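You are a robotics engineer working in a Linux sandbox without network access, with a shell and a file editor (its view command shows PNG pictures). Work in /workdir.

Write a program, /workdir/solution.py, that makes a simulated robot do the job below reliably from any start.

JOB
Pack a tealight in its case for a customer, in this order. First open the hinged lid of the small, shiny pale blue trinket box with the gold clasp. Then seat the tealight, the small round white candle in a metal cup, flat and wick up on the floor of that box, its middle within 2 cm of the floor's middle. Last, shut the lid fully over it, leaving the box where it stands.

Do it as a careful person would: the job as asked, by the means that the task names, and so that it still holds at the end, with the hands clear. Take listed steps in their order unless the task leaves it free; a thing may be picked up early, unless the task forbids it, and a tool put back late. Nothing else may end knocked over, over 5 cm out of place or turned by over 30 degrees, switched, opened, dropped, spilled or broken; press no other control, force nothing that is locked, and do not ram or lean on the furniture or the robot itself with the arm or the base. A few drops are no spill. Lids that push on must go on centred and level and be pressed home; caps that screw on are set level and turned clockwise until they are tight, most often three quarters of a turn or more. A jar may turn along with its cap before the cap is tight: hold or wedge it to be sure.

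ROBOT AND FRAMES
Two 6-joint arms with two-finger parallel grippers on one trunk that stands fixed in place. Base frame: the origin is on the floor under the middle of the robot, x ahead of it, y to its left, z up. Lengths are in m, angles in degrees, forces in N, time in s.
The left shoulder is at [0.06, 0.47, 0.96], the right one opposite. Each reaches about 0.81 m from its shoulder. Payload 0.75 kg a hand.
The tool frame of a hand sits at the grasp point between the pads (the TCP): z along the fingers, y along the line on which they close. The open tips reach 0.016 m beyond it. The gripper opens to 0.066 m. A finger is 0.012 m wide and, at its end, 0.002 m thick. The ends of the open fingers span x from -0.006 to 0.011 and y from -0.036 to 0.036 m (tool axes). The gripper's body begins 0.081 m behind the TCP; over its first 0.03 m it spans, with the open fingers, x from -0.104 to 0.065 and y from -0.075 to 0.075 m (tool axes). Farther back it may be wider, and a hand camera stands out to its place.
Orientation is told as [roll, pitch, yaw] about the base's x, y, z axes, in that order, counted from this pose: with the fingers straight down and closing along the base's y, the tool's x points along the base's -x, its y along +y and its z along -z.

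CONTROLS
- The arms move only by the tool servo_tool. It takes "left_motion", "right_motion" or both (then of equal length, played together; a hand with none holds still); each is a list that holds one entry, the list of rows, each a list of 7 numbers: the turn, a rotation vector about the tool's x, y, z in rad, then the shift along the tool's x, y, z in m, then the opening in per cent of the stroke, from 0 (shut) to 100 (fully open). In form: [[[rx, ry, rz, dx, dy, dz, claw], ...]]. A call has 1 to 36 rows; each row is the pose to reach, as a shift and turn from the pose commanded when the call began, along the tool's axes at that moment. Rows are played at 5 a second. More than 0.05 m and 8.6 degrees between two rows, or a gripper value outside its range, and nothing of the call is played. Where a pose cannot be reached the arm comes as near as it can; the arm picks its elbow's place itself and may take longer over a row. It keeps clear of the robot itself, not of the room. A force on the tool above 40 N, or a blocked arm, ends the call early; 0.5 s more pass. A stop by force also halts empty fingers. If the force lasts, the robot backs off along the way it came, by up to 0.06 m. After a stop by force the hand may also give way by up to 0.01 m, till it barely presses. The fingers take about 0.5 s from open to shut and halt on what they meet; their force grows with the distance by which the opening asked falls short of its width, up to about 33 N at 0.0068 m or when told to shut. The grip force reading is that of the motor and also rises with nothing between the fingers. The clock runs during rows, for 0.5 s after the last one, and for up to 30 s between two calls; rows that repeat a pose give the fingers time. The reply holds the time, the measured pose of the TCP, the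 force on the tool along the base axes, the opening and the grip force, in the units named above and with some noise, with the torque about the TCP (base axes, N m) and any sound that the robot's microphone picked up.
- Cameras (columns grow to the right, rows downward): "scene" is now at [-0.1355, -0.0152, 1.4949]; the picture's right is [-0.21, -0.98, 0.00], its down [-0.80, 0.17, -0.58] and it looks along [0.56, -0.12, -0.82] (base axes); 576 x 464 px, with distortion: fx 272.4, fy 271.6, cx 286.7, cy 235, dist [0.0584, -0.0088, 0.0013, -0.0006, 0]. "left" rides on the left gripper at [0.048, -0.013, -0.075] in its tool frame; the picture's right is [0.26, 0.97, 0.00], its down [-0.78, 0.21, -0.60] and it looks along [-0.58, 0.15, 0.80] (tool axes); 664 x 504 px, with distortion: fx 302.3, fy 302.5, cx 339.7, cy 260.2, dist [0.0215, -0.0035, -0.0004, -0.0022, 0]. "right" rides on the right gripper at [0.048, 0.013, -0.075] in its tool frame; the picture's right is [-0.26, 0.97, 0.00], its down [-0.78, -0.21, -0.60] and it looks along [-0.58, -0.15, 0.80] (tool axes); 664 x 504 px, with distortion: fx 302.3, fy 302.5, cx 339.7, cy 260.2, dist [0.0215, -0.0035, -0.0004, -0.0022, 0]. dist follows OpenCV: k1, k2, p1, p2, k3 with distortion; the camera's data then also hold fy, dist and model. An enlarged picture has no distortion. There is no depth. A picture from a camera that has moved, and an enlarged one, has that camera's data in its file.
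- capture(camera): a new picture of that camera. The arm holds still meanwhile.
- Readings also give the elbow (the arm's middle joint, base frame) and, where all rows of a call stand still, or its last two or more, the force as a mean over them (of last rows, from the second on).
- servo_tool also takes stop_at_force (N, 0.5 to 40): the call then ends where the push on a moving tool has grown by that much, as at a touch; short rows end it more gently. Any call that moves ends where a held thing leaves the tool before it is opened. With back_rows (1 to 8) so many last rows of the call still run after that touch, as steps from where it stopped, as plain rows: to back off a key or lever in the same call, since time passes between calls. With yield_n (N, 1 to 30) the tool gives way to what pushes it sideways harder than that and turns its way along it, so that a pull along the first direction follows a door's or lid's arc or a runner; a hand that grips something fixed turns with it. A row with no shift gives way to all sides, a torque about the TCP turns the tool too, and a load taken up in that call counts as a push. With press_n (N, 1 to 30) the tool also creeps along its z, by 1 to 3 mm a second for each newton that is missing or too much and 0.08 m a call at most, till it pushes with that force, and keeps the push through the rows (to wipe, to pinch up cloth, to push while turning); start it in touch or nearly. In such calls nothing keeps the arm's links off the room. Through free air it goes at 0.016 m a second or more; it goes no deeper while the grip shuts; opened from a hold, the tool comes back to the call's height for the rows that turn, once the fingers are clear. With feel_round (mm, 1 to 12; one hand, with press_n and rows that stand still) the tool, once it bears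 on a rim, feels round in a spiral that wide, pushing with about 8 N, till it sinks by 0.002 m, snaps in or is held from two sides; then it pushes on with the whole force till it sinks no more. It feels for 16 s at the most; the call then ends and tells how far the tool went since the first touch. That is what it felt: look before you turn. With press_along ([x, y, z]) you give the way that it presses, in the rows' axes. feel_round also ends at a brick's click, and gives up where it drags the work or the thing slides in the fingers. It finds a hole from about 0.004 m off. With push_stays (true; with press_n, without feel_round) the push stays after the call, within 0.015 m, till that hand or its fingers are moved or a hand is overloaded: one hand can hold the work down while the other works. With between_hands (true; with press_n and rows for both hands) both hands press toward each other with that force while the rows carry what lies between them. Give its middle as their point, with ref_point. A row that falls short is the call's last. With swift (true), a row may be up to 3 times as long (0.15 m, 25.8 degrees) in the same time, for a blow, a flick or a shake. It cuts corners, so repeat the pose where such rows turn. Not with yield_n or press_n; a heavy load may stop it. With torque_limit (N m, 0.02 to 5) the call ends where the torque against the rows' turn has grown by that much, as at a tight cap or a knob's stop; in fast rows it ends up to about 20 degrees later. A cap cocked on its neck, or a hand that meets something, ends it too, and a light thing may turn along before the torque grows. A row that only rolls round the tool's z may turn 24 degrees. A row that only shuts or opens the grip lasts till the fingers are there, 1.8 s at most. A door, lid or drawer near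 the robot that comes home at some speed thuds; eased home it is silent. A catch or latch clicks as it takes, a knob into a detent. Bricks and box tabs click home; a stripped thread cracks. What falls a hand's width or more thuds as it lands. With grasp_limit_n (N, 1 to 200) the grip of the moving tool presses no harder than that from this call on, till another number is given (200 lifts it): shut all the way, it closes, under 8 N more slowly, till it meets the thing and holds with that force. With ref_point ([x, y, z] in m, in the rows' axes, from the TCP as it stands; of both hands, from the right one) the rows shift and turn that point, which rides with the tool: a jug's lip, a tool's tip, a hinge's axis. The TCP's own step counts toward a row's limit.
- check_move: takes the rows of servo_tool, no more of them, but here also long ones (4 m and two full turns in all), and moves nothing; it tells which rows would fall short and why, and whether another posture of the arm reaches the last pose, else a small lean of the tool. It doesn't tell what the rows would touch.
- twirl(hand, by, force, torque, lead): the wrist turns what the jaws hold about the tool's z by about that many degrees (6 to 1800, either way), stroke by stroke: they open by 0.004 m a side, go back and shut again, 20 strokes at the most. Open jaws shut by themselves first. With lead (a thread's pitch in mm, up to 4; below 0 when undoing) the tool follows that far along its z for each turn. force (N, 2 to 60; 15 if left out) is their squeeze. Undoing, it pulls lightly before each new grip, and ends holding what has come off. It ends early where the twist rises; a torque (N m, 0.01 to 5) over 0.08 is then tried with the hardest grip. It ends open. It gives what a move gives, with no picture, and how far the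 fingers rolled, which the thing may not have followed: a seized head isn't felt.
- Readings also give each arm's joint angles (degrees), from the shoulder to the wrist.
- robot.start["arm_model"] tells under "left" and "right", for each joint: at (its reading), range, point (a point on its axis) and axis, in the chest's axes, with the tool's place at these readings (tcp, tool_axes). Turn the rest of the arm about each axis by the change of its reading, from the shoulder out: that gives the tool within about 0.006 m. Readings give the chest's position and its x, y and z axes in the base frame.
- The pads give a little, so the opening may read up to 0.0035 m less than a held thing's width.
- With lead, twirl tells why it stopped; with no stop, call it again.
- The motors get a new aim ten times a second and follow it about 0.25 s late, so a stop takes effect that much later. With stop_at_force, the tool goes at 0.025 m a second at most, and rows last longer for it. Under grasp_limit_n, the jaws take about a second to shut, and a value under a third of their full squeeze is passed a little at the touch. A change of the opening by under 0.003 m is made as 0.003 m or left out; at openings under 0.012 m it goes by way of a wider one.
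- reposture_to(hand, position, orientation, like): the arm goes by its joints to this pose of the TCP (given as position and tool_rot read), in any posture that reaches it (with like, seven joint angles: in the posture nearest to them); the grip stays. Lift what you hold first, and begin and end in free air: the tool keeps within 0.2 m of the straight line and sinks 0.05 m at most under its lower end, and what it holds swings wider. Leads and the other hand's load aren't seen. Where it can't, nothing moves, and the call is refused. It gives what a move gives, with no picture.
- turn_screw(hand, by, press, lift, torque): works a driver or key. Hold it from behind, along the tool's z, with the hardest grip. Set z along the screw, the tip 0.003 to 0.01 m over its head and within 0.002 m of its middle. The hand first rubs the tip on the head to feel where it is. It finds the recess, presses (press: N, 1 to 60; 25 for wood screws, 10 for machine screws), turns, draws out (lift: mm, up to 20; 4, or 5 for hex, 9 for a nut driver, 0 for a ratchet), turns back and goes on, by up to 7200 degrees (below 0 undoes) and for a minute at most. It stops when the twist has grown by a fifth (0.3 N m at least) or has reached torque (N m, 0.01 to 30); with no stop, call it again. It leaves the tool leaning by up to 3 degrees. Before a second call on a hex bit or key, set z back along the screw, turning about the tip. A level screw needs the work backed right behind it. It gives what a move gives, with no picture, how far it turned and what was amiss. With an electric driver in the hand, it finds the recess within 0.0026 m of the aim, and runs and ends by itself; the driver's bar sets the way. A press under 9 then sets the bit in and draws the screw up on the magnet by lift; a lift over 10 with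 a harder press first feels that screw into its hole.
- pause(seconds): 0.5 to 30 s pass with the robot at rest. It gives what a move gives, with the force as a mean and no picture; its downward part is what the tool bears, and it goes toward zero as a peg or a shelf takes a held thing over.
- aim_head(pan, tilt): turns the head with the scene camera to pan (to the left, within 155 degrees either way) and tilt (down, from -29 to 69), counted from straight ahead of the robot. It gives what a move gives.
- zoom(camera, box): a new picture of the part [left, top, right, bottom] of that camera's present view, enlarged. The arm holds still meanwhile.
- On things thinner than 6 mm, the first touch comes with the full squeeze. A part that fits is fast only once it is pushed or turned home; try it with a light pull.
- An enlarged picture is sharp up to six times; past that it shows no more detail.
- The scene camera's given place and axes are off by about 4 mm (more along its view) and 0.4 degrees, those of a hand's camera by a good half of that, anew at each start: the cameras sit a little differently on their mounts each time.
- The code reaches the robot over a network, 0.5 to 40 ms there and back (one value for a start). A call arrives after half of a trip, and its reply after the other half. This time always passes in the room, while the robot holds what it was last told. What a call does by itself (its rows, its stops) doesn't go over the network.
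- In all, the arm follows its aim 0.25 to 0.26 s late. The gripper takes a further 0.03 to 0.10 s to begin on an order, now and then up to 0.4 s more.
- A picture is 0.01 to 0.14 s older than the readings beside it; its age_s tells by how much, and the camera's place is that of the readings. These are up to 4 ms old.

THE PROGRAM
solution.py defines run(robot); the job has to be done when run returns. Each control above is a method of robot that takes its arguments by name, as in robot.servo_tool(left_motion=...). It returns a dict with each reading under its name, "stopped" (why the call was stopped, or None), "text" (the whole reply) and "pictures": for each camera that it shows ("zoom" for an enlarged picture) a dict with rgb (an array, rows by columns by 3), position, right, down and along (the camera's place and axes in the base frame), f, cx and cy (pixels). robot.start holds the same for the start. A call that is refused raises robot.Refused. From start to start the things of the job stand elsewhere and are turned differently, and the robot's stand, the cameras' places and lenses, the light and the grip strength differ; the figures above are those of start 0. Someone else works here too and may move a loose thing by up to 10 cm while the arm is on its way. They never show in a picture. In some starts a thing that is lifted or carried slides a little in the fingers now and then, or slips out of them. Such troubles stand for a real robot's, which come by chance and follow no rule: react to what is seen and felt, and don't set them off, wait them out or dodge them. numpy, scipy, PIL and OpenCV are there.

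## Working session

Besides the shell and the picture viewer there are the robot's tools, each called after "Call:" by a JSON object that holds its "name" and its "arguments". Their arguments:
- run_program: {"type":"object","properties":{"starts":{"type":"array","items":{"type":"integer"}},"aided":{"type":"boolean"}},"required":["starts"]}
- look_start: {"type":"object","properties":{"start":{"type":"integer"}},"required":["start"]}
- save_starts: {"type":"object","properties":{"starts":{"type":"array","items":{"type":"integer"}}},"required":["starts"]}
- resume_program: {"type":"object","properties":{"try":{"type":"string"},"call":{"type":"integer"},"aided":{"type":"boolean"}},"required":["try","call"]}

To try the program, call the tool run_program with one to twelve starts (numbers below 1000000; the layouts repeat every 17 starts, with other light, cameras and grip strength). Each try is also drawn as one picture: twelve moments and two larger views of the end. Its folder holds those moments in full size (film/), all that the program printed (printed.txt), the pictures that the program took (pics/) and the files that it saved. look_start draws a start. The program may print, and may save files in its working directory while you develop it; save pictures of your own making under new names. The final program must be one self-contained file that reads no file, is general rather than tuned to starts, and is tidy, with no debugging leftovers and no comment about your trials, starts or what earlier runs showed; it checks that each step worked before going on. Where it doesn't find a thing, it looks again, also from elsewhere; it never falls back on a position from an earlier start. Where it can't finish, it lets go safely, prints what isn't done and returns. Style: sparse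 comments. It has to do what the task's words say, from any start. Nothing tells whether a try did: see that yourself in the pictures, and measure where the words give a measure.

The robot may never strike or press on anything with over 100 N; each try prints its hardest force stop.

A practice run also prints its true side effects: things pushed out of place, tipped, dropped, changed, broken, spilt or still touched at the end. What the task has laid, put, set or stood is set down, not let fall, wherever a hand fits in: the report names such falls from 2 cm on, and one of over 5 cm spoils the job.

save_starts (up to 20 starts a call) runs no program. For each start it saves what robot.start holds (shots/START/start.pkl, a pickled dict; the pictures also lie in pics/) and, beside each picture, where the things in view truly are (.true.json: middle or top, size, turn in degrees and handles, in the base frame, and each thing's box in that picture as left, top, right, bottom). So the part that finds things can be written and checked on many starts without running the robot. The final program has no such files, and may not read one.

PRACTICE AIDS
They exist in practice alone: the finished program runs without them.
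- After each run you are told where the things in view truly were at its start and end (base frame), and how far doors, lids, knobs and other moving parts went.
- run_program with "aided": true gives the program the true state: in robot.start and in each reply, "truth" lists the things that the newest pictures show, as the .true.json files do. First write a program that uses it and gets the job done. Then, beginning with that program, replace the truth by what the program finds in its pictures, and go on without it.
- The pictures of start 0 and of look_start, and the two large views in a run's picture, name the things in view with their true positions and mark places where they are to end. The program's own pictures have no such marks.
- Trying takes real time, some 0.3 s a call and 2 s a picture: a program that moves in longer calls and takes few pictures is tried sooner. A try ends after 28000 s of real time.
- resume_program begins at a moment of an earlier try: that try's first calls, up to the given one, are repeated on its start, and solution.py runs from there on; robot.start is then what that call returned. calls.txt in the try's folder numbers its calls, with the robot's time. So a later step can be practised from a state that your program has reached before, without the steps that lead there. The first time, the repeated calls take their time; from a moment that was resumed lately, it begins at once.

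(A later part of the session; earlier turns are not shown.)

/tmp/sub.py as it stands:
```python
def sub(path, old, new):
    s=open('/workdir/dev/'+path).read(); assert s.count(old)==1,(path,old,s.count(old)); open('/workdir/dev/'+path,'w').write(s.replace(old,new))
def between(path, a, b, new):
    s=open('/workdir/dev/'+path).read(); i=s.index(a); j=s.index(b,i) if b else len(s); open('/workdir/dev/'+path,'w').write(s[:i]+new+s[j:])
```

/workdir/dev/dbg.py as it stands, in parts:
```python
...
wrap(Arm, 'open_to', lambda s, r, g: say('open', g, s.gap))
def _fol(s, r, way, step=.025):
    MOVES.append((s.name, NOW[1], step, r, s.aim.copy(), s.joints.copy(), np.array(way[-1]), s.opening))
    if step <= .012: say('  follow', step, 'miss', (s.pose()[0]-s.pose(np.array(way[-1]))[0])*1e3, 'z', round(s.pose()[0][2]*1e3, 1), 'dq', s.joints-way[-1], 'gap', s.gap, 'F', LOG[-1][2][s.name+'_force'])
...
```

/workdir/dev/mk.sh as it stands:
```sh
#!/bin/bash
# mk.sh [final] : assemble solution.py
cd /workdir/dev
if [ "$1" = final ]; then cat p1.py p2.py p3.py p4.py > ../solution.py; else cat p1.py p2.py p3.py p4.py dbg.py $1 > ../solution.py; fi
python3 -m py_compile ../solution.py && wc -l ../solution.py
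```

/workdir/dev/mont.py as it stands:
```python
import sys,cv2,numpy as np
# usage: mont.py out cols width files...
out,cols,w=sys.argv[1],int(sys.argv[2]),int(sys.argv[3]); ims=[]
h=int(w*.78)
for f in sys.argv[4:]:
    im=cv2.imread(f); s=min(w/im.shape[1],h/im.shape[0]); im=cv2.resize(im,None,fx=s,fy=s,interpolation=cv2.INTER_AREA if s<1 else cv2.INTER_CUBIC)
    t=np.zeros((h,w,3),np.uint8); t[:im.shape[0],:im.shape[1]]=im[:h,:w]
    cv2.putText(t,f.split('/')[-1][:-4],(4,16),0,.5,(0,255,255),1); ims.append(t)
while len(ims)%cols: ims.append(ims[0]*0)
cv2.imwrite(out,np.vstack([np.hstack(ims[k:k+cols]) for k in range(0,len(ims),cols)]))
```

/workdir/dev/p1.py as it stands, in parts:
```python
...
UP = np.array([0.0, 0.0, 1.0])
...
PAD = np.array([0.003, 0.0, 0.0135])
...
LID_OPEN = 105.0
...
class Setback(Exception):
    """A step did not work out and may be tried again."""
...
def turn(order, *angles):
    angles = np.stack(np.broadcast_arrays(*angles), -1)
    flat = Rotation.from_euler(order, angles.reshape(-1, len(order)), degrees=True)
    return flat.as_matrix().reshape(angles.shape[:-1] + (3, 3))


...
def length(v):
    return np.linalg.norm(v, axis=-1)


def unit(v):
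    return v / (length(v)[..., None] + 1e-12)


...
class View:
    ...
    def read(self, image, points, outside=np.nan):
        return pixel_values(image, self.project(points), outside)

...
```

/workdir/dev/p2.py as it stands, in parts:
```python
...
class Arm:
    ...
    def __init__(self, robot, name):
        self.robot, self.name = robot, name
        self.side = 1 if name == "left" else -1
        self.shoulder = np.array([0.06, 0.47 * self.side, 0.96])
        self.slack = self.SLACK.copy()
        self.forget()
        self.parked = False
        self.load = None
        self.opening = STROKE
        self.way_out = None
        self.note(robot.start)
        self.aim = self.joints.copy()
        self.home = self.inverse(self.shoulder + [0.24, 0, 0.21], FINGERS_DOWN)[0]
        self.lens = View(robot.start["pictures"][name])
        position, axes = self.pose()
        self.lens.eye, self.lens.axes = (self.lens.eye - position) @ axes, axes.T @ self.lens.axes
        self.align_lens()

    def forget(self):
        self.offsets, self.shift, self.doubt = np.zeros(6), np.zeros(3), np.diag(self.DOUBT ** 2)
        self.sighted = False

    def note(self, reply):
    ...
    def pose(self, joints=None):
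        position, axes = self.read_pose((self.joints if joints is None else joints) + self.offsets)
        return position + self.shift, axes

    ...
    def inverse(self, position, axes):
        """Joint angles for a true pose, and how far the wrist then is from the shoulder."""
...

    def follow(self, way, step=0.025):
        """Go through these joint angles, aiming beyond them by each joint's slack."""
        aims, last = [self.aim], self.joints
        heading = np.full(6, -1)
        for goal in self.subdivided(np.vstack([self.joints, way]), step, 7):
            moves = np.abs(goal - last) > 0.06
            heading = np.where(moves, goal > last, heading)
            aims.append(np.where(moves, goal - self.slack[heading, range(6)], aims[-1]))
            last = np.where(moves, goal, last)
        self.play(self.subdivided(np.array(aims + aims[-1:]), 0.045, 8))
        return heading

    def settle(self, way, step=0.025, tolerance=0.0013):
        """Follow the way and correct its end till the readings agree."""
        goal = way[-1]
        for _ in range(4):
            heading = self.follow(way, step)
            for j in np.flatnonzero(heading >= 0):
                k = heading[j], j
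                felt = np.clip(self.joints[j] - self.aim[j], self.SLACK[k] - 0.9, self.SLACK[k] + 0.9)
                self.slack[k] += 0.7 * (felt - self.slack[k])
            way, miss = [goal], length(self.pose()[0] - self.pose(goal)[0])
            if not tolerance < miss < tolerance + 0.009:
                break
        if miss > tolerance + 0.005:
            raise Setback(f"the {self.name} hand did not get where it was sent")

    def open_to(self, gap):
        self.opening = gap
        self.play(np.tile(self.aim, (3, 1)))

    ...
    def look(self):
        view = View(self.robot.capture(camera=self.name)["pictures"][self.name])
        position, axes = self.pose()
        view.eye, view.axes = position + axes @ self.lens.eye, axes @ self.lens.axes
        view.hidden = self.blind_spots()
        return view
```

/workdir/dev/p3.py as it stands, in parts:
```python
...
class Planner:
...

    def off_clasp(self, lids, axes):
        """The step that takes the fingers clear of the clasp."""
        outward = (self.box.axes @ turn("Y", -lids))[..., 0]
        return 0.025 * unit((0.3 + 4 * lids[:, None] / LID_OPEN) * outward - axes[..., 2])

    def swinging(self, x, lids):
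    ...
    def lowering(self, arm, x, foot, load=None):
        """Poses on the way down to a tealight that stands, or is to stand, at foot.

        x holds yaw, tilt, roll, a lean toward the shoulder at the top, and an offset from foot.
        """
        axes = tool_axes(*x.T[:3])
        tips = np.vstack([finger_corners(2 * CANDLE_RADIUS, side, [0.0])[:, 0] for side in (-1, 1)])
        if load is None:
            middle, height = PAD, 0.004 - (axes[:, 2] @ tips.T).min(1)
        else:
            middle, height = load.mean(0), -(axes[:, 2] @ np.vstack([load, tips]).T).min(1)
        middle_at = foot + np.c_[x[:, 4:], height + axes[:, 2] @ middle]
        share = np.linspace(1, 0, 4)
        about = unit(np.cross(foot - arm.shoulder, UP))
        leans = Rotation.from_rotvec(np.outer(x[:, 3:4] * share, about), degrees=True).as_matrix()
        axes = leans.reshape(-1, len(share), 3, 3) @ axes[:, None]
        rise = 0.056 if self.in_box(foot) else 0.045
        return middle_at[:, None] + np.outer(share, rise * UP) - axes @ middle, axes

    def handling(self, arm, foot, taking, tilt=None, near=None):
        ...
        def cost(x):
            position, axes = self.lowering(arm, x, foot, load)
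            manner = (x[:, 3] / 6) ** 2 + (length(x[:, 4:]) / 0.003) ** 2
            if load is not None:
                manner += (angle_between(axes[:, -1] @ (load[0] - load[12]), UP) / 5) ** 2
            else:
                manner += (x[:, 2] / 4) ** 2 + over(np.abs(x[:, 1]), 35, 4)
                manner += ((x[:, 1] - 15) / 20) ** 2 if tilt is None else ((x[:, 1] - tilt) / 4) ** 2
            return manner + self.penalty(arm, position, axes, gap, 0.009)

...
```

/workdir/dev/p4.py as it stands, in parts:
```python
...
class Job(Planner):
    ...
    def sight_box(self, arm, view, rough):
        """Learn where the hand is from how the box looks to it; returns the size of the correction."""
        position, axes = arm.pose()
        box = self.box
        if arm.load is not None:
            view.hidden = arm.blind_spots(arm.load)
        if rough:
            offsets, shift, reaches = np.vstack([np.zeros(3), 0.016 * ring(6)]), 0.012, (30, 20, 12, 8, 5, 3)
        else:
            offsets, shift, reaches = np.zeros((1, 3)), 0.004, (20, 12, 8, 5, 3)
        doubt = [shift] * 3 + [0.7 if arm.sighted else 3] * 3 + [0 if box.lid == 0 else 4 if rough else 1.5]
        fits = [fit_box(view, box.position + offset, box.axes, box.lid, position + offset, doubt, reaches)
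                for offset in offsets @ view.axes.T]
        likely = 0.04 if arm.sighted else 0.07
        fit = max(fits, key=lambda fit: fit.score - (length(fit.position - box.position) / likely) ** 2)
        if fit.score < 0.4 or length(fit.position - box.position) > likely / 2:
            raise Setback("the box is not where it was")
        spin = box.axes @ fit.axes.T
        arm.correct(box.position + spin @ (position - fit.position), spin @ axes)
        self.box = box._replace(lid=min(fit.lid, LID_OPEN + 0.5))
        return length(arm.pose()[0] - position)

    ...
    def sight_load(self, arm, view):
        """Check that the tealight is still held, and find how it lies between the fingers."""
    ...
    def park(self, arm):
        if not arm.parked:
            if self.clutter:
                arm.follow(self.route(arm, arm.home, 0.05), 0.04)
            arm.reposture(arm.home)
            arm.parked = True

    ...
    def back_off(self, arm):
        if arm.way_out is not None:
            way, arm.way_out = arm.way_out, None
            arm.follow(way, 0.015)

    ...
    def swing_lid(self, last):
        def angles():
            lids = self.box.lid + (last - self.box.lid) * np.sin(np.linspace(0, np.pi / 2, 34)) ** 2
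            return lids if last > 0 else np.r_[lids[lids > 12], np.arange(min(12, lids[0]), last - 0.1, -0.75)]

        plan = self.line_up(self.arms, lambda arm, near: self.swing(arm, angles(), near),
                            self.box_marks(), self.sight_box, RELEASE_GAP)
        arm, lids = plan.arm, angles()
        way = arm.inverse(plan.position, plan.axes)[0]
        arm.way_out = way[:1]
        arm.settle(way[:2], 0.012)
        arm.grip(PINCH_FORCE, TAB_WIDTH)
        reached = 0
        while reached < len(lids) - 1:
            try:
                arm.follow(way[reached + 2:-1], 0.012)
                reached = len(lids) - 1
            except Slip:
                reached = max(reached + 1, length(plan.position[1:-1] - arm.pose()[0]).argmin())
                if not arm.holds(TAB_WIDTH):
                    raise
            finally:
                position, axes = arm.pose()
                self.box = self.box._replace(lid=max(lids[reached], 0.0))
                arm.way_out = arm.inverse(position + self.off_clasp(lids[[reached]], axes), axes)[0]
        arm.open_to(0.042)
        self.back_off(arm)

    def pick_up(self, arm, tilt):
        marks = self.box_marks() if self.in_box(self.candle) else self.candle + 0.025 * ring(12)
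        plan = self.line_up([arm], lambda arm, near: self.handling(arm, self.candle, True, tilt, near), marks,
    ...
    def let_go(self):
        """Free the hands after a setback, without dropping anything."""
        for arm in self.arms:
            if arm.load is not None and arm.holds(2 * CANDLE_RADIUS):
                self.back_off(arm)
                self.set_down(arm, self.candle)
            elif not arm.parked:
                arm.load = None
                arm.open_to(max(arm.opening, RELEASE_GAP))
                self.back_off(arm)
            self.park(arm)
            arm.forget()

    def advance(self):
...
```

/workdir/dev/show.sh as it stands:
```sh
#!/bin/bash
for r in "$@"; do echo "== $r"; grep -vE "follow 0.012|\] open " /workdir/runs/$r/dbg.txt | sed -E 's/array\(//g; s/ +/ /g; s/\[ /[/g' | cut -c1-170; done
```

```bash
cd /workdir/dev; cat > /tmp/e.py <<'E'
exec(open('/tmp/sub.py').read())
sub('p2.py','''        self.forget()
''','''        self.offsets, self.shift = np.zeros(6), np.zeros(3)
        self.distrust()
''')
sub('p2.py','''    def forget(self):
        self.offsets, self.shift, self.doubt = np.zeros(6), np.zeros(3), np.diag(self.DOUBT ** 2)
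        self.sighted = False
''','''    def distrust(self):
        self.slack, self.doubt, self.sighted = self.SLACK.copy(), np.diag(self.DOUBT ** 2), False
''')
sub('p2.py','''        self.slack = self.SLACK.copy()
''','')
sub('p2.py','def follow(self, way, step=0.025):','def follow(self, way, step=0.025, stride=0.045):')
sub('p2.py','np.array(aims + aims[-1:]), 0.045, 8)','np.array(aims + aims[-1:]), stride, 8)')
between('p2.py','        goal = way[-1]\n','    def open_to','''        goal, misses = way[-1], [np.full(3, np.inf)]
        for attempt in range(4):
            heading = self.follow([goal], step, 0.013) if attempt else self.follow(way, step)
            for j in np.flatnonzero(heading >= 0):
                k = heading[j], j
                felt = np.clip(self.joints[j] - self.aim[j], self.SLACK[k] - 0.9, self.SLACK[k] + 0.9)
                self.slack[k] += 0.7 * (felt - self.slack[k])
            misses.append(self.pose()[0] - self.pose(goal)[0])
            if length(misses[-1]) < tolerance:
                return
            far = length(misses[-1]) > tolerance + 0.005
            if far and length(misses[-1] - misses[-2]) < 0.002:
                break
        if far:
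            self.distrust()
            raise Setback(f"the {self.name} hand did not get where it was sent")

''')
sub('p4.py','''            self.park(arm)
            arm.forget()
''','''            self.park(arm)
''')
sub('p4.py','''            raise Setback("the box is not where it was")''','''            arm.distrust()
            raise Setback("the box is not where it was")''')
sub('p4.py','''            arm.follow(way, 0.015)''','''            arm.settle(way, 0.015, 0.01)''')
sub('p4.py','''        arm.settle(way[:2], 0.012)
''','''        beside = plan.position[1] + 0.005 * self.outward(lids[0])
        arm.settle([way[0], arm.inverse(beside, plan.axes[1])[0]], 0.012, 0.003)
        arm.settle(way[1:2], 0.012)
''')
sub('p3.py','''    def off_clasp(self, lids, axes):
        """The step that takes the fingers clear of the clasp."""
        outward = (self.box.axes @ turn("Y", -lids))[..., 0]
        return 0.025 * unit((0.3 + 4 * lids[:, None] / LID_OPEN) * outward - axes[..., 2])
''','''    def outward(self, lids):
        return (self.box.axes @ turn("Y", -lids))[..., 0]

    def off_clasp(self, lids, axes):
        """The step that takes the fingers clear of the clasp."""
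        return 0.025 * unit((0.4 + 4 * lids[:, None] / LID_OPEN) * self.outward(lids) - axes[..., 2])
''')
sub('p4.py','''        self.back_off(arm)
        self.sight_load(arm, arm.look())

''','''        depth = arm.load[:, 2].mean()
        self.back_off(arm)
        self.sight_load(arm, arm.look())
        if arm.load[:, 2].mean() > depth + 0.0055:
            raise Setback("the tealight has slid toward the fingertips")

''')
sub('p3.py','middle, height = PAD, 0.004 -','middle, height = PAD, 0.0035 -')
sub('dbg.py','def _fol(s, r, way, step=.025):','def _fol(s, r, way, step=.025, stride=0):')
E
python3 /tmp/e.py; bash mk.sh; grep -h -A1 "grip .* 0.03[5-9]" ../runs/01[68]*/dbg.txt | grep load | sed -E 's/array\(//g; s/ +/ /g' | cut -c1-110
```

```text
1229 ../solution.py
[ 66.0 c34] sight_load 0.92/38 wick 0.76 ([ 4.6, 0.4, 12.3]), [-22.8, 4. , -52.4])) gap 0.0374
[ 89.3 c44] sight_load 0.95/37 wick 0.57 ([ 4.3, -0.1, 11.7]), [-21.4, -1.1, -53.1])) gap 0.037
[ 81.8 c50] sight_load 0.93/39 wick 0.58 ([ 0.7, -0.2, 14. ]), [-27.3, 0.4, -50.4])) gap 0.0368
[127.6 c72] sight_load 0.68/37 wick 0.94 ([ 1.8, 1.2, 12.7]), [-21.4, -3.1, -53.1])) gap 0.0368
[108.2 c52] sight_load 0.85/37 wick 0.76 ([ 3.2, 0.2, 11.5]), [-19. , 0.1, -54. ])) gap 0.0368
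[ 71.8 c37] sight_load 0.97/39 wick 0.32 ([4.2, 0.2, 8.6]), [ 8.7, 0. , -56.6])) gap 0.037
[ 69.6 c37] sight_load 0.88/38 wick 0.68 ([ 3.3, 0.6, 12.7]), [-19.1, 0.5, -54. ])) gap 0.037
[ 88.0 c40] sight_load 0.89/39 wick 0.90 ([ 0.3, 0.3, 12.4]), [-22. , -0.4, -52.9])) gap 0.0369
[143.5 c65] sight_load 0.98/43 wick 0.64 ([ 3.3, -0.2, 13.5]), [ 22. , 9. , -52.2])) gap 0.0384
[ 75.0 c36] sight_load 0.97/37 wick 0.58 ([ 2.2, 0.4, 10.4]), [-12.4, 0.5, -55.9])) gap 0.0369
[135.0 c61] sight_load 0.85/41 wick 0.31 ([ 3.9, 0.2, 10.7]), [ 21.7, 4.5, -52.8])) gap 0.0376
[222.4 c98] sight_load 0.95/42 wick 0.44 ([ 4.2, 0.2, 11. ]), [ 22.8, -3.9, -52.4])) gap 0.0372
[103.2 c55] sight_load 0.92/39 wick 0.38 ([ 3.6, 0.3, 10. ]), [ 11.9, -1.3, -56. ])) gap 0.0368
[148.4 c79] sight_load 0.95/43 wick 0.35 ([ 3. , 0. , 20.6]), [ 11.1, -0.3, -56.2])) gap 0.0368
[199.9 c105] sight_load 0.95/40 wick 0.39 ([3.3, 0. , 9.9]), [ 14.6, 0.7, -55.4])) gap 0.0368
[ 76.3 c38] sight_load 0.97/36 wick 0.62 ([ 1.3, 0.4, 10.2]), [-13.2, 0.2, -55.8])) gap 0.0368
[123.3 c61] sight_load 0.96/38 wick 0.25 ([2.5, 0. , 9.4]), [ 12.8, -0.3, -55.9])) gap 0.0368
[ 73.2 c39] sight_load 0.97/39 wick 0.62 ([ 2.6, 0.4, 11.7]), [ 11.4, -0.3, -56.2])) gap 0.0369
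[ 88.5 c44] sight_load 0.95/38 wick 0.64 ([ 1.3, -0. , 14.4]), [-25. , 0.3, -51.6])) gap 0.037
[ 94.5 c46] sight_load 0.97/39 wick 0.55 ([1.9, 0.5, 9.9]), [ 10.3, -0.4, -56.4])) gap 0.037
[ 75.1 c39] sight_load 0.92/40 wick 0.38 ([ 0.5, 0.2, 13.2]), [ 21.5, 1.9, -53.1])) gap 0.0371
```

```bash
cd /workdir/dev; cat > /tmp/e.py <<'E'
exec(open('/tmp/sub.py').read())
sub('p4.py','''        depth = arm.load[:, 2].mean()
''','')
sub('p4.py','> depth + 0.0055:','> 0.0168:')
sub('p3.py','''load[12]), UP) / 5) ** 2
''','''load[12]), UP) / 5) ** 2
                manner += (length(axes[:, 0, :, 0] - arm.pose()[1][:, 0])) ** 2
''')
E
python3 /tmp/e.py; bash mk.sh
```

```text
1229 ../solution.py
```

Call:
{"name": "run_program", "arguments": {"starts": [39,56,73,53,55,58,60,61,64,65], "aided": true}}

```text
start 39: the program ran to its end; ended at 144 s after 72 calls; force stops 0; side effects: none; picture: runs/019_start39/film.png
truly, at the start (base frame, m): blue trinket box lid middle [0.424, 0.008, 0.971], turned to -0.0 degrees (shut 0.0, open 105.0); tealight middle [0.413, 0.219, 0.928], turned 55.0 degrees; blue trinket box middle [0.424, 0.008, 0.942], turned 142.0 degrees; purple gift box lid middle [0.582, 0.12, 1.036], turned to 0.1 degrees (shut 0.0, open 115.0); gift box middle [0.588, 0.12, 0.977], turned -90.0 degrees; orange-handled panda mug middle [0.6, 0.295, 0.96], turned -90.0 degrees
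truly, at the end (base frame, m): blue trinket box lid middle [0.421, 0.0, 0.971], turned to -0.0 degrees (shut 0.0, open 105.0); tealight middle [0.421, -0.004, 0.933], turned 84.0 degrees; trinket blue top [0.42, 0.0, 0.925], turned 140.0 degrees; orange-handled panda mug middle [0.6, 0.295, 0.96], turned -90.0 degrees; sponge middle [0.62, -0.35, 0.936]; artificial tulip middle [0.636, 0.716, 0.935], turned -90.0 degrees
truly, parts that move: blue trinket box lid turns from 0 (shut) to 105 (open) degrees: -0 at the start, -0 to 105 on the way, -0 at the end; purple gift box lid turns from 0 (shut) to 115 (open) degrees: 0.1 at the start, 0.1 to 0.1 on the way, 0.1 at the end; spray bottle trigger turns from 0 (shut) to 20 (open) degrees: -0 at the start, -0 to -0 on the way, -0 at the end
The tealight is packed and the lid is shut.

start 56: the program ran to its end; ended at 157 s after 76 calls; force stops 0; side effects: none; picture: runs/019_start56/film.png
truly, at the start (base frame, m): blue trinket box lid middle [0.424, 0.008, 0.971], turned to -0.0 degrees (shut 0.0, open 105.0); tealight middle [0.413, 0.219, 0.928], turned 55.0 degrees; blue trinket box middle [0.424, 0.008, 0.942], turned 142.0 degrees; purple gift box lid middle [0.582, 0.12, 1.036], turned to 0.1 degrees (shut 0.0, open 115.0); gift box middle [0.588, 0.12, 0.977], turned -90.0 degrees; orange-handled panda mug middle [0.6, 0.295, 0.96], turned -90.0 degrees
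truly, at the end (base frame, m): blue trinket box lid middle [0.417, 0.004, 0.971], turned to -0.0 degrees (shut 0.0, open 105.0); tealight middle [0.415, -0.002, 0.933], turned 69.0 degrees; trinket blue top [0.416, 0.004, 0.925], turned 141.0 degrees; orange-handled panda mug middle [0.6, 0.295, 0.96], turned -90.0 degrees; sponge middle [0.62, -0.35, 0.936]; artificial tulip middle [0.636, 0.716, 0.935], turned -90.0 degrees
truly, parts that move: blue trinket box lid turns from 0 (shut) to 105 (open) degrees: -0 at the start, -0 to 105 on the way, -0 at the end; purple gift box lid turns from 0 (shut) to 115 (open) degrees: 0.1 at the start, 0.1 to 0.1 on the way, 0.1 at the end; spray bottle trigger turns from 0 (shut) to 20 (open) degrees: -0 at the start, -0 to -0 on the way, -0 at the end
Setback: the tealight is not where it was.
The tealight is packed and the lid is shut.

start 73: the program ran to its end; ended at 134 s after 65 calls; force stops 0; side effects: none; picture: runs/019_start73/film.png
truly, at the start (base frame, m): blue trinket box lid middle [0.424, 0.008, 0.971], turned to -0.0 degrees (shut 0.0, open 105.0); tealight middle [0.413, 0.219, 0.928], turned 55.0 degrees; blue trinket box middle [0.424, 0.008, 0.942], turned 142.0 degrees; purple gift box lid middle [0.582, 0.12, 1.036], turned to 0.1 degrees (shut 0.0, open 115.0); gift box middle [0.588, 0.12, 0.977], turned -90.0 degrees; sponge middle [0.62, -0.35, 0.936]; orange-handled panda mug middle [0.6, 0.295, 0.96], turned -90.0 degrees
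truly, at the end (base frame, m): blue trinket box lid middle [0.422, 0.004, 0.971], turned to -0.0 degrees (shut 0.0, open 105.0); tealight middle [0.422, -0.002, 0.933], turned 35.0 degrees; trinket blue top [0.422, 0.004, 0.925], turned 141.0 degrees; orange-handled panda mug middle [0.6, 0.295, 0.96], turned -90.0 degrees; sponge middle [0.62, -0.35, 0.936]; artificial tulip middle [0.636, 0.716, 0.935], turned -90.0 degrees
truly, parts that move: blue trinket box lid turns from 0 (shut) to 105 (open) degrees: -0 at the start, -0 to 105 on the way, -0 at the end; purple gift box lid turns from 0 (shut) to 115 (open) degrees: 0.1 at the start, 0.1 to 0.1 on the way, 0.1 at the end
The tealight is packed and the lid is shut.

start 53: the program ran to its end; ended at 236 s after 109 calls; force stops 0; side effects: none; picture: runs/019_start53/film.png
truly, at the start (base frame, m): blue trinket box lid middle [0.409, -0.07, 0.971], turned to -0.0 degrees (shut 0.0, open 105.0); tealight middle [0.408, 0.28, 0.928], turned -149.0 degrees; blue trinket box middle [0.409, -0.07, 0.942], turned 144.0 degrees; purple gift box lid middle [0.658, 0.17, 1.036], turned to 0.1 degrees (shut 0.0, open 115.0); gift box middle [0.664, 0.17, 0.977], turned -90.0 degrees
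truly, at the end (base frame, m): blue trinket box lid middle [0.403, -0.074, 0.971], turned to -0.0 degrees (shut 0.0, open 105.0); tealight middle [0.402, -0.074, 0.933], turned 26.0 degrees; orange-handled panda mug middle [0.676, 0.345, 0.96], turned -90.0 degrees
truly, parts that move: blue trinket box lid turns from 0 (shut) to 105 (open) degrees: -0 at the start, -0 to 102.1 on the way, -0 at the end; purple gift box lid turns from 0 (shut) to 115 (open) degrees: 0.1 at the start, 0.1 to 0.1 on the way, 0.1 at the end; spray bottle trigger turns from 0 (shut) to 20 (open) degrees: -0 at the start, -0 to -0 on the way, -0 at the end
Setback: the tealight is not where it was.
The tealight is packed and the lid is shut.

start 55: the program ran to its end; ended at 143 s after 71 calls; force stops 0; side effects: none; picture: runs/019_start55/film.png
truly, at the start (base frame, m): blue trinket box lid middle [0.429, 0.05, 0.971], turned to -0.0 degrees (shut 0.0, open 105.0); tealight middle [0.347, 0.192, 0.928], turned -44.0 degrees; purple gift box lid middle [0.561, 0.17, 1.036], turned to 0.1 degrees (shut 0.0, open 115.0); blue trinket box middle [0.429, 0.05, 0.942], turned 172.0 degrees; gift box middle [0.567, 0.17, 0.977], turned -90.0 degrees; sponge middle [0.57, -0.3, 0.936]; orange-handled panda mug middle [0.579, 0.345, 0.96], turned -90.0 degrees; water jug middle [0.65, -0.56, 1.005], turned 110.0 degrees; spray bottle trigger middle [0.693, -0.33, 1.145], turned to -0.0 degrees (shut 0.0, open 20.0)
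truly, at the end (base frame, m): blue trinket box lid middle [0.431, 0.05, 0.971], turned to -0.0 degrees (shut 0.0, open 105.0); orange-handled panda mug middle [0.579, 0.345, 0.96], turned -90.0 degrees; sponge middle [0.57, -0.3, 0.936]; water jug middle [0.65, -0.56, 1.005], turned 110.0 degrees; artificial tulip middle [0.586, 0.766, 0.935], turned -90.0 degrees; purple gift box lid middle [0.561, 0.17, 1.036], turned to 0.1 degrees (shut 0.0, open 115.0); spray bottle trigger middle [0.693, -0.33, 1.145], turned to -0.0 degrees (shut 0.0, open 20.0); gift box middle [0.567, 0.17, 0.977], turned -90.0 degrees
truly, parts that move: blue trinket box lid turns from 0 (shut) to 105 (open) degrees: -0 at the start, -0 to 105 on the way, -0 at the end; purple gift box lid turns from 0 (shut) to 115 (open) degrees: 0.1 at the start, 0.1 to 0.1 on the way, 0.1 at the end; spray bottle trigger turns from 0 (shut) to 20 (open) degrees: -0 at the start, -0 to -0 on the way, -0 at the end
The tealight is packed and the lid is shut.

start 58: the program ran to its end; ended at 193 s after 89 calls; force stops 0; side effects: none; picture: runs/019_start58/film.png
truly, at the start (base frame, m): blue trinket box lid middle [0.454, -0.083, 0.971], turned to -0.0 degrees (shut 0.0, open 105.0); tealight middle [0.365, 0.212, 0.928], turned -147.0 degrees; blue trinket box middle [0.454, -0.083, 0.942], turned 176.0 degrees; purple gift box lid middle [0.605, 0.17, 1.036], turned to 0.1 degrees (shut 0.0, open 115.0); gift box middle [0.611, 0.17, 0.977], turned -90.0 degrees
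truly, at the end (base frame, m): blue trinket box lid middle [0.456, -0.094, 0.971], turned to -0.0 degrees (shut 0.0, open 105.0); tealight middle [0.454, -0.105, 0.933], turned 62.0 degrees; trinket blue top [0.456, -0.094, 0.925], turned 177.0 degrees; orange-handled panda mug middle [0.623, 0.345, 0.96], turned -90.0 degrees; sponge middle [0.62, -0.3, 0.936]; artificial tulip middle [0.636, 0.766, 0.935], turned -90.0 degrees; purple gift box lid middle [0.605, 0.17, 1.036], turned to 0.1 degrees (shut 0.0, open 115.0)
truly, parts that move: blue trinket box lid turns from 0 (shut) to 105 (open) degrees: -0 at the start, -0 to 94.6 on the way, -0 at the end; purple gift box lid turns from 0 (shut) to 115 (open) degrees: 0.1 at the start, 0.1 to 0.1 on the way, 0.1 at the end; spray bottle trigger turns from 0 (shut) to 20 (open) degrees: -0 at the start, -0 to -0 on the way, -0 at the end
Setback: stopped in row 23 (right hand): the held thing left the tool; the commanded pose is now the measured one.
The tealight is packed and the lid is shut.

start 60: the program ran to its end; ended at 142 s after 69 calls; force stops 0; side effects: none; picture: runs/019_start60/film.png
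truly, at the start (base frame, m): blue trinket box lid middle [0.423, -0.012, 0.971], turned to -0.0 degrees (shut 0.0, open 105.0); tealight middle [0.488, 0.242, 0.928], turned -158.0 degrees; blue trinket box middle [0.423, -0.012, 0.942], turned -127.0 degrees; purple gift box lid middle [0.632, 0.17, 1.036], turned to 0.1 degrees (shut 0.0, open 115.0); gift box middle [0.638, 0.17, 0.977], turned -90.0 degrees; orange-handled panda mug middle [0.65, 0.345, 0.96], turned -90.0 degrees
truly, at the end (base frame, m): blue trinket box lid middle [0.424, -0.014, 0.971], turned to -0.0 degrees (shut 0.0, open 105.0); orange-handled panda mug middle [0.65, 0.345, 0.96], turned -90.0 degrees
truly, parts that move: blue trinket box lid turns from 0 (shut) to 105 (open) degrees: -0 at the start, -0 to 105 on the way, -0 at the end; purple gift box lid turns from 0 (shut) to 115 (open) degrees: 0.1 at the start, 0.1 to 0.1 on the way, 0.1 at the end; spray bottle trigger turns from 0 (shut) to 20 (open) degrees: -0 at the start, -0 to -0 on the way, -0 at the end
The tealight is packed and the lid is shut.

start 61: the program ran to its end; ended at 157 s after 77 calls; force stops 0; side effects: none; picture: runs/019_start61/film.png
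truly, at the start (base frame, m): blue trinket box lid middle [0.394, -0.048, 0.971], turned to -0.0 degrees (shut 0.0, open 105.0); tealight middle [0.398, 0.162, 0.928], turned -74.0 degrees; blue trinket box middle [0.394, -0.048, 0.942], turned -171.0 degrees; purple gift box lid middle [0.583, 0.12, 1.036], turned to 0.1 degrees (shut 0.0, open 115.0); gift box middle [0.589, 0.12, 0.977], turned -90.0 degrees; orange-handled panda mug middle [0.601, 0.295, 0.96], turned -90.0 degrees
truly, at the end (base frame, m): blue trinket box lid middle [0.396, -0.049, 0.971], turned to -0.0 degrees (shut 0.0, open 105.0); orange-handled panda mug middle [0.601, 0.295, 0.96], turned -90.0 degrees; sponge middle [0.62, -0.35, 0.936]; artificial tulip middle [0.636, 0.716, 0.935], turned -90.0 degrees
truly, parts that move: blue trinket box lid turns from 0 (shut) to 105 (open) degrees: -0 at the start, -0 to 105 on the way, -0 at the end; purple gift box lid turns from 0 (shut) to 115 (open) degrees: 0.1 at the start, 0.1 to 0.1 on the way, 0.1 at the end; spray bottle trigger turns from 0 (shut) to 20 (open) degrees: -0 at the start, -0 to -0 on the way, -0 at the end
The tealight is packed and the lid is shut.

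start 64: the program ran to its end; ended at 198 s after 88 calls; force stops 0; side effects: none; picture: runs/019_start64/film.png
truly, at the start (base frame, m): blue trinket box lid middle [0.427, -0.022, 0.971], turned to -0.0 degrees (shut 0.0, open 105.0); tealight middle [0.375, 0.124, 0.928], turned -125.0 degrees; blue trinket box middle [0.427, -0.021, 0.942], turned 12.0 degrees; purple gift box lid middle [0.649, 0.19, 1.036], turned to 0.1 degrees (shut 0.0, open 115.0)
truly, at the end (base frame, m): blue trinket box lid middle [0.431, -0.021, 0.971], turned to -0.0 degrees (shut 0.0, open 105.0); tealight middle [0.431, -0.02, 0.933], turned -11.0 degrees; sponge middle [0.62, -0.3, 0.936]; orange-handled panda mug middle [0.667, 0.365, 0.96], turned -90.0 degrees; artificial tulip middle [0.636, 0.766, 0.935], turned -90.0 degrees
truly, parts that move: blue trinket box lid turns from 0 (shut) to 105 (open) degrees: -0 at the start, -0 to 102.6 on the way, -0 at the end; purple gift box lid turns from 0 (shut) to 115 (open) degrees: 0.1 at the start, 0.1 to 0.1 on the way, 0.1 at the end; spray bottle trigger turns from 0 (shut) to 20 (open) degrees: -0 at the start, -0 to -0 on the way, -0 at the end
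The tealight is packed and the lid is shut.

start 65: the program ran to its end; ended at 141 s after 70 calls; force stops 0; side effects: none; picture: runs/019_start65/film.png
truly, at the start (base frame, m): blue trinket box lid middle [0.428, -0.012, 0.971], turned to -0.0 degrees (shut 0.0, open 105.0); tealight middle [0.471, 0.17, 0.928], turned 116.0 degrees; blue trinket box middle [0.428, -0.012, 0.942], turned -101.0 degrees; purple gift box lid middle [0.639, 0.12, 1.036], turned to 0.1 degrees (shut 0.0, open 115.0); gift box middle [0.645, 0.12, 0.977], turned -90.0 degrees; sponge middle [0.67, -0.35, 0.936]
truly, at the end (base frame, m): blue trinket box lid middle [0.429, -0.011, 0.971], turned to -0.0 degrees (shut 0.0, open 105.0)
truly, parts that move: blue trinket box lid turns from 0 (shut) to 105 (open) degrees: -0 at the start, -0 to 105 on the way, -0 at the end; purple gift box lid turns from 0 (shut) to 115 (open) degrees: 0.1 at the start, 0.1 to 0.1 on the way, 0.1 at the end
The tealight is packed and the lid is shut.
```

```bash
cd /workdir/dev; cat > ev.py <<'E'
import pickle,glob,sys,numpy as np
for pat in sys.argv[1:]:
  for run in sorted(glob.glob(f'/workdir/runs/{pat}*')):
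    st,LOG=pickle.load(open(run+'/log.pkl','rb'))
    piv=[];off=None;tilt=0;F=0
    for n,k,o in LOG:
        T={t['name']:t for t in o.get('truth',[])}
        L=T.get('blue trinket box lid')
        if L:
            piv.append(L['pivot']); x=np.cross([0,0,1],L['axis']); x/=np.linalg.norm(x); mid=np.array(L['pivot'])+.0445*x
            if 'tealight' in T: d=np.array(T['tealight']['centre'])-mid; off=(round(d@x*1e3),round(d@np.cross([0,0,1],x)*1e3),round(T['tealight']['centre'][2]*1e3))
    piv=np.array(piv)
    txt=open(run+'/dbg.txt').read()
    rel=[l.split('rel')[1].split(']')[0] for l in txt.split('\n') if 'rel [' in l][-1:]
    print(run.split('/')[-1],'off',off,'seen',rel,'moved',round(np.linalg.norm(piv[-1]-piv[0])*1e3) if len(piv) else None,'lift',round((piv[:,2].max()-.965)*1e3) if len(piv) else None,'thud',txt.count('thud'),'slip',txt.count('SETBACK stopped'),'sb',txt.count('SETBACK'))
E
python3 ev.py 018 019;  bash show.sh 019_start58 | tail -32
```

```text
018_start34 off (-2, 1, 933) seen [' [-2.6 -0.   5. '] moved 3 lift 1 thud 0 slip 0 sb 0
018_start36 off (-2, 4, 933) seen [' [-1.7  2.9  5. '] moved 4 lift 0 thud 0 slip 0 sb 2
018_start38 off (-4, 0, 933) seen [' [-4.   2.4  5. '] moved 2 lift 0 thud 2 slip 1 sb 1
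018_start39 off (-6, -3, 933) seen [' [-5.4 -1.5  5. '] moved 28 lift 10 thud 0 slip 1 sb 5
018_start41 off (5, -1, 933) seen [' [ 1.8 -0.6  5. '] moved 5 lift 0 thud 1 slip 0 sb 0
018_start45 off (-3, 0, 933) seen [' [-2.9 -0.5  5. '] moved 2 lift 0 thud 1 slip 0 sb 0
018_start46 off (-5, -3, 933) seen [' [-2.6 -1.8  5. '] moved 3 lift 0 thud 1 slip 0 sb 0
018_start49 off (-4, 1, 933) seen [' [-4.3  1.   5. '] moved 2 lift 0 thud 0 slip 0 sb 1
018_start50 off (-3, 0, 933) seen [' [-2.9 -0.5  5. '] moved 3 lift 0 thud 0 slip 0 sb 0
019_start39 off (-3, -3, 933) seen [' [-1.4 -2.8  5. '] moved 9 lift 0 thud 0 slip 0 sb 0
019_start53 off (0, 1, 933) seen [' [0.8 1.9 5. '] moved 7 lift 0 thud 0 slip 0 sb 1
019_start55 off (-2, -1, 933) seen [' [-2.5 -0.3  5. '] moved 3 lift 0 thud 1 slip 0 sb 0
019_start56 off (-5, -3, 933) seen [' [-3.2 -1.9  5. '] moved 10 lift 0 thud 0 slip 0 sb 1
019_start58 off (-12, 1, 933) seen [' [-4.6  1.8  5. '] moved 11 lift 0 thud 1 slip 1 sb 1
019_start60 off (-6, 3, 933) seen [' [-4.6  3.4  5. '] moved 2 lift 0 thud 1 slip 0 sb 0
019_start61 off (-4, 3, 933) seen [' [-1.6  2.6  5. '] moved 2 lift 0 thud 1 slip 0 sb 0
019_start64 off (-1, 1, 933) seen [' [-1.2  0.1  5. '] moved 0 lift 0 thud 0 slip 0 sb 0
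019_start65 off (-3, 2, 933) seen [' [-2.   0.7  5. '] moved 1 lift 0 thud 1 slip 0 sb 0
019_start73 off (-4, -4, 933) seen [' [-3.6 -4.2  5. '] moved 5 lift 0 thud 1 slip 0 sb 0
[50.7 c25] box_near 0.74/206 lid 94.5 ([455.3, -92.3, 920. ]), 87.8)
[50.7 c27] candle_in True 0.92/60 wick 0.83 [364.5 216.5 920. ]
[50.7 c27] spot ([320., 0., 920.]), np.float64(14.626773640739138))
[67.6 c30] sight_candle 1 0.97/40 wick 0.66 57.6 [406.2 256.3 920. ] rel [346.4 62.7 0. ] l shift [-5. 5. -1.1] dq [0.3 -0.5 0.4 -0.7 -1. -0. ]
[73.1 c32] sight_candle 0 0.84/60 wick 0.63 1.2 [405.8 255.3 920. ] rel [345.3 63. 0. ] l shift [-5. 5. -0.7] dq [0.3 -0.5 0.4 -0.7 -1. -0. ]
[73.1 c32] PLAN left 0 [-104.1 14.7 -0.1 -0.2 0. 0. ] stretch 0.459
[81.1 c37] grip left 0.0369 12.4
[82.8 c39] sight_load 0.97/37 wick 0.54 ([3.6, 0.2, 11.9]), [-14.6, 0.2, -55.4])) gap 0.0369
[88.8 c41] sight_load 0.92/37 wick 0.61 ([4. , 0.3, 11.3]), [-14.6, 0.3, -55.4])) gap 0.0369
[94.4 c46] follow 0.005 miss [-0.2 0.6 3.1] z 951.1 dq [0.1 -0.2 -0.2 -0.1 0.4 -0.3] gap 0.0369 F [3.2, -2.9, 7.2]
[113.7 c54] sight_candle 1 0.90/60 wick 0.42 10.0 [325.8 -6.2 920. ] rel [80.9 132.7 0. ] r shift [0. 0. 5.3] dq [0. 0. 0. 0. 0. 0.]
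[120.0 c57] sight_candle 0 0.92/60 wick 0.46 1.0 [325. -6. 920.] rel [81.1 133.6 0. ] r shift [0. 0. 5.7] dq [0. 0. 0. 0. 0. 0.]
[120.0 c57] PLAN right 0 [67.1 9.3 0.1 0.1 0. 0. ] stretch 0.547
[125.2 c59] grip right 0.0374 12.4
[127.2 c61] sight_load 0.97/38 wick 0.54 ([2.3, -0. , 10.9]), [-10.2, 2.6, -56.3])) gap 0.0374
[137.6 c64] sight_load 0.89/37 wick 0.53 ([2.9, 0.3, 9.8]), [-10.8, 4.4, -56.1])) gap 0.0374
[137.6 c64] sight_box 1 0.76/144 lid 91.9 7.1 r shift [3.4 2.8 6.5] dq [-0.1 0.2 -0.3 2.3 1.3 -0.9]
[143.9 c66] sight_load 0.79/37 wick 0.26 ([3.3, 0.4, 9.3]), [-9.2, 4.7, -56.4])) gap 0.0374
[143.9 c66] sight_box 0 0.70/43 lid 92.0 3.5 r shift [3. 2.4 5.6] dq [-0.2 0.5 -0.5 2.5 1. -1. ]
[143.9 c66] PLAN right 21 [-88.2 11.4 -0.8 5.6 -4.7 -2.5] stretch 0.593
[147.3 c68] follow 0.005 miss [1.1 -0.5 5.3] z 948.0 dq [-0.1 -0.5 -0.1 -0.1 0. -0.1] gap 0.0374 F [-22.1, -23.1, -1.6]
[150.6 c71] sight_box 0 0.71/70 lid 92.1 3.4 r shift [2.9 -0.4 5.5] dq [-0.3 0.5 -0.5 2.6 1. -1.2]
[150.6 c71] sight_candle 0 0.98/60 wick 0.23 6.2 [453.3 -96.8 925. ] rel [-4.6 1.8 5. ] r shift [2.9 -0.4 5.5] dq [-0.3 0.5 -0.5 2.6 1. -1.2]
[157.1 c74] box_near 0.72/206 lid 94.1 ([455.5, -92.3, 920. ]), 87.8)
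[165.7 c77] sight_box 1 0.69/130 lid 91.8 7.7 r shift [1.5 -5.1 9.2] dq [-0.5 1.1 -1.6 3. 1.1 -1.1]
[171.4 c79] sight_box 0 0.78/85 lid 92.0 1.2 r shift [2. -5.8 9.8] dq [-0.5 1.1 -1.6 3. 1.1 -0.9]
[171.4 c79] PLAN right 5 [-19.7 -30.6 -43.2 -2.2 0. 0. ] stretch 0.578
[176.9 c82] grip right 0.0239 2.9
[183.0 c83] !! servo_tool stopped in row 23 (right hand): the held thing left the tool; the commanded pose is now the measured one ['heard: thud']
[183.0 c83] SETBACK stopped in row 23 (right hand): the held thing left the tool; the commanded pose is now the measured one
[192.6 c89] box_near 0.77/199 lid 1.6 ([453.9, -91.2, 920. ]), 88.3)
[192.6 c89] end
```

```bash
cd /workdir/dev; python3 - <<'E'
import pickle,numpy as np
st,LOG=pickle.load(open('/workdir/runs/019_start58/log.pkl','rb'))
for i,(n,k,o) in enumerate(LOG):
    T={t['name']:t for t in o.get('truth',[])}
    L=T.get('blue trinket box lid')
    if L and (i>62 or 12<i<24): print(i+1,n,L['pivot'],L['now'],T.get('tealight',{}).get('centre'),o.get('right_finger_gap'))
E
grep -E "c(1[2-9]|2[0-4])\]" ../runs/019_start58/dbg.txt | cut -c1-170; python3 mont.py /tmp/m.jpg 3 640 ../runs/019_start58/o064_box.jpg ../runs/019_start58/o066_box.jpg ../runs/019_start58/o071_box.jpg ../runs/019_start58/o074_scene.jpg ../runs/019_start58/o077_box.jpg ../runs/019_start58/o079_box.jpg
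```

```text
14 servo_tool [0.451, -0.127, 0.965] -0.0 [0.365, 0.212, 0.928] 0.0659
15 capture [0.451, -0.127, 0.965] -0.0 [0.365, 0.212, 0.928] None
16 servo_tool [0.451, -0.127, 0.965] -0.0 [0.365, 0.212, 0.928] 0.0659
17 servo_tool [0.451, -0.127, 0.965] -0.0 [0.365, 0.212, 0.928] 0.0659
18 servo_tool [0.451, -0.127, 0.965] -0.0 [0.365, 0.212, 0.928] 0.0659
19 servo_tool [0.451, -0.127, 0.965] -0.0 [0.365, 0.212, 0.928] 0.0659
20 servo_tool [0.454, -0.138, 0.965] 94.6 [0.365, 0.212, 0.928] 0.0659
21 servo_tool [0.454, -0.138, 0.965] 94.6 [0.365, 0.212, 0.928] 0.0659
22 servo_tool [0.454, -0.138, 0.965] 94.6 [0.365, 0.212, 0.928] 0.0659
23 servo_tool [0.454, -0.138, 0.965] 94.6 [0.365, 0.212, 0.928] 0.0659
24 reposture_to [0.454, -0.138, 0.965] 94.6 [0.365, 0.212, 0.928] 0.0659
64 capture [0.454, -0.138, 0.965] 94.6 [0.413, -0.156, 1.089] None
65 servo_tool [0.454, -0.138, 0.965] 94.6 [0.454, -0.104, 0.985] 0.0374
66 capture [0.454, -0.138, 0.965] 94.6 [0.454, -0.104, 0.985] None
67 servo_tool [0.454, -0.138, 0.965] 94.6 [0.452, -0.104, 0.95] 0.0374
68 servo_tool [0.454, -0.138, 0.965] 94.6 [0.452, -0.105, 0.936] 0.0374
69 servo_tool [0.454, -0.138, 0.965] 94.3 [0.453, -0.105, 0.933] 0.0464
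70 servo_tool [0.454, -0.138, 0.965] 94.3 [0.453, -0.105, 0.933] 0.0464
71 capture [0.454, -0.138, 0.965] 94.3 [0.453, -0.105, 0.933] None
72 servo_tool [0.454, -0.138, 0.965] 94.3 [0.453, -0.105, 0.933] 0.0464
73 reposture_to [0.454, -0.138, 0.965] 94.3 [0.453, -0.105, 0.933] 0.0464
74 zoom [0.454, -0.138, 0.965] 94.3 [0.453, -0.105, 0.933] None
75 servo_tool [0.454, -0.138, 0.965] 94.3 [0.453, -0.105, 0.933] 0.0464
76 servo_tool [0.454, -0.138, 0.965] 94.3 [0.453, -0.105, 0.933] 0.0464
77 capture [0.454, -0.138, 0.965] 94.3 [0.453, -0.105, 0.933] None
78 servo_tool [0.454, -0.138, 0.965] 94.3 [0.453, -0.105, 0.933] 0.0464
79 capture [0.454, -0.138, 0.965] 94.3 [0.453, -0.105, 0.933] None
80 servo_tool [0.454, -0.138, 0.965] 94.3 [0.453, -0.105, 0.933] 0.0464
81 servo_tool [0.454, -0.138, 0.965] 94.3 [0.453, -0.105, 0.933] 0.0464
82 servo_tool [0.454, -0.138, 0.965] 94.0 [0.454, -0.105, 0.933] 0.0239
83 servo_tool [0.454, -0.138, 0.965] -0.0 [0.454, -0.105, 0.933] 0.0
84 servo_tool [0.454, -0.138, 0.965] -0.0 [0.454, -0.105, 0.933] 0.0464
85 servo_tool [0.454, -0.138, 0.965] -0.0 [0.454, -0.105, 0.933] 0.0464
86 servo_tool [0.454, -0.138, 0.965] -0.0 [0.454, -0.105, 0.933] 0.0464
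87 servo_tool [0.454, -0.138, 0.965] -0.0 [0.454, -0.105, 0.933] 0.0464
88 reposture_to [0.454, -0.138, 0.965] -0.0 [0.454, -0.105, 0.933] 0.0464
89 zoom [0.454, -0.138, 0.965] -0.0 [0.454, -0.105, 0.933] None
[ 19.9 c13] sight_box 1  0.88/115 lid 0.0 6.8 l shift [-5.3  4.8 -0.4] dq [ 0.2 -0.5  0.4 -0.6 -0.9 -0. ]
[ 25.7 c15] sight_box 0  0.84/71 lid 0.0 0.9 l shift [-5.   5.  -0.5] dq [ 0.3 -0.5  0.4 -0.7 -1.  -0. ]
[ 25.7 c15] PLAN left 7 [ 39.4  61.9  84.9   0.3   5.2 180. ] stretch 0.586
[ 27.5 c16]   follow 0.012 miss [-1.  -1.2 -1.5] z 978.8 dq [-0.1  0.3 -0.4  0.1  0.3 -0.1] gap 0.046 F [-21.5, 19.9, -3.7]
[ 28.4 c17]   follow 0.012 miss [-0.8  1.7 -1.2] z 979.2 dq [ 0.1 -0.4  0.9 -0.  -0.2  0.4] gap 0.046 F [-18.2, 17.2, -4.2]
[ 29.3 c18]   follow 0.012 miss [-0.5 -0.   0.9] z 981.3 dq [-0.  -0.1 -0.   0.1  0.1 -0.1] gap 0.046 F [-23.4, 21.3, -5.2]
[ 32.3 c19] grip left 0.0239 3.5
[ 39.6 c20]   follow 0.012 miss [4.9 2.3 8.9] z 1072.5 dq [ 0.4 -0.  -1.2  0.3 -0.  -0.5] gap 0.0239 F [-14.7, 20.4, 3.3]
[ 41.8 c21] open 0.042 0.042
```

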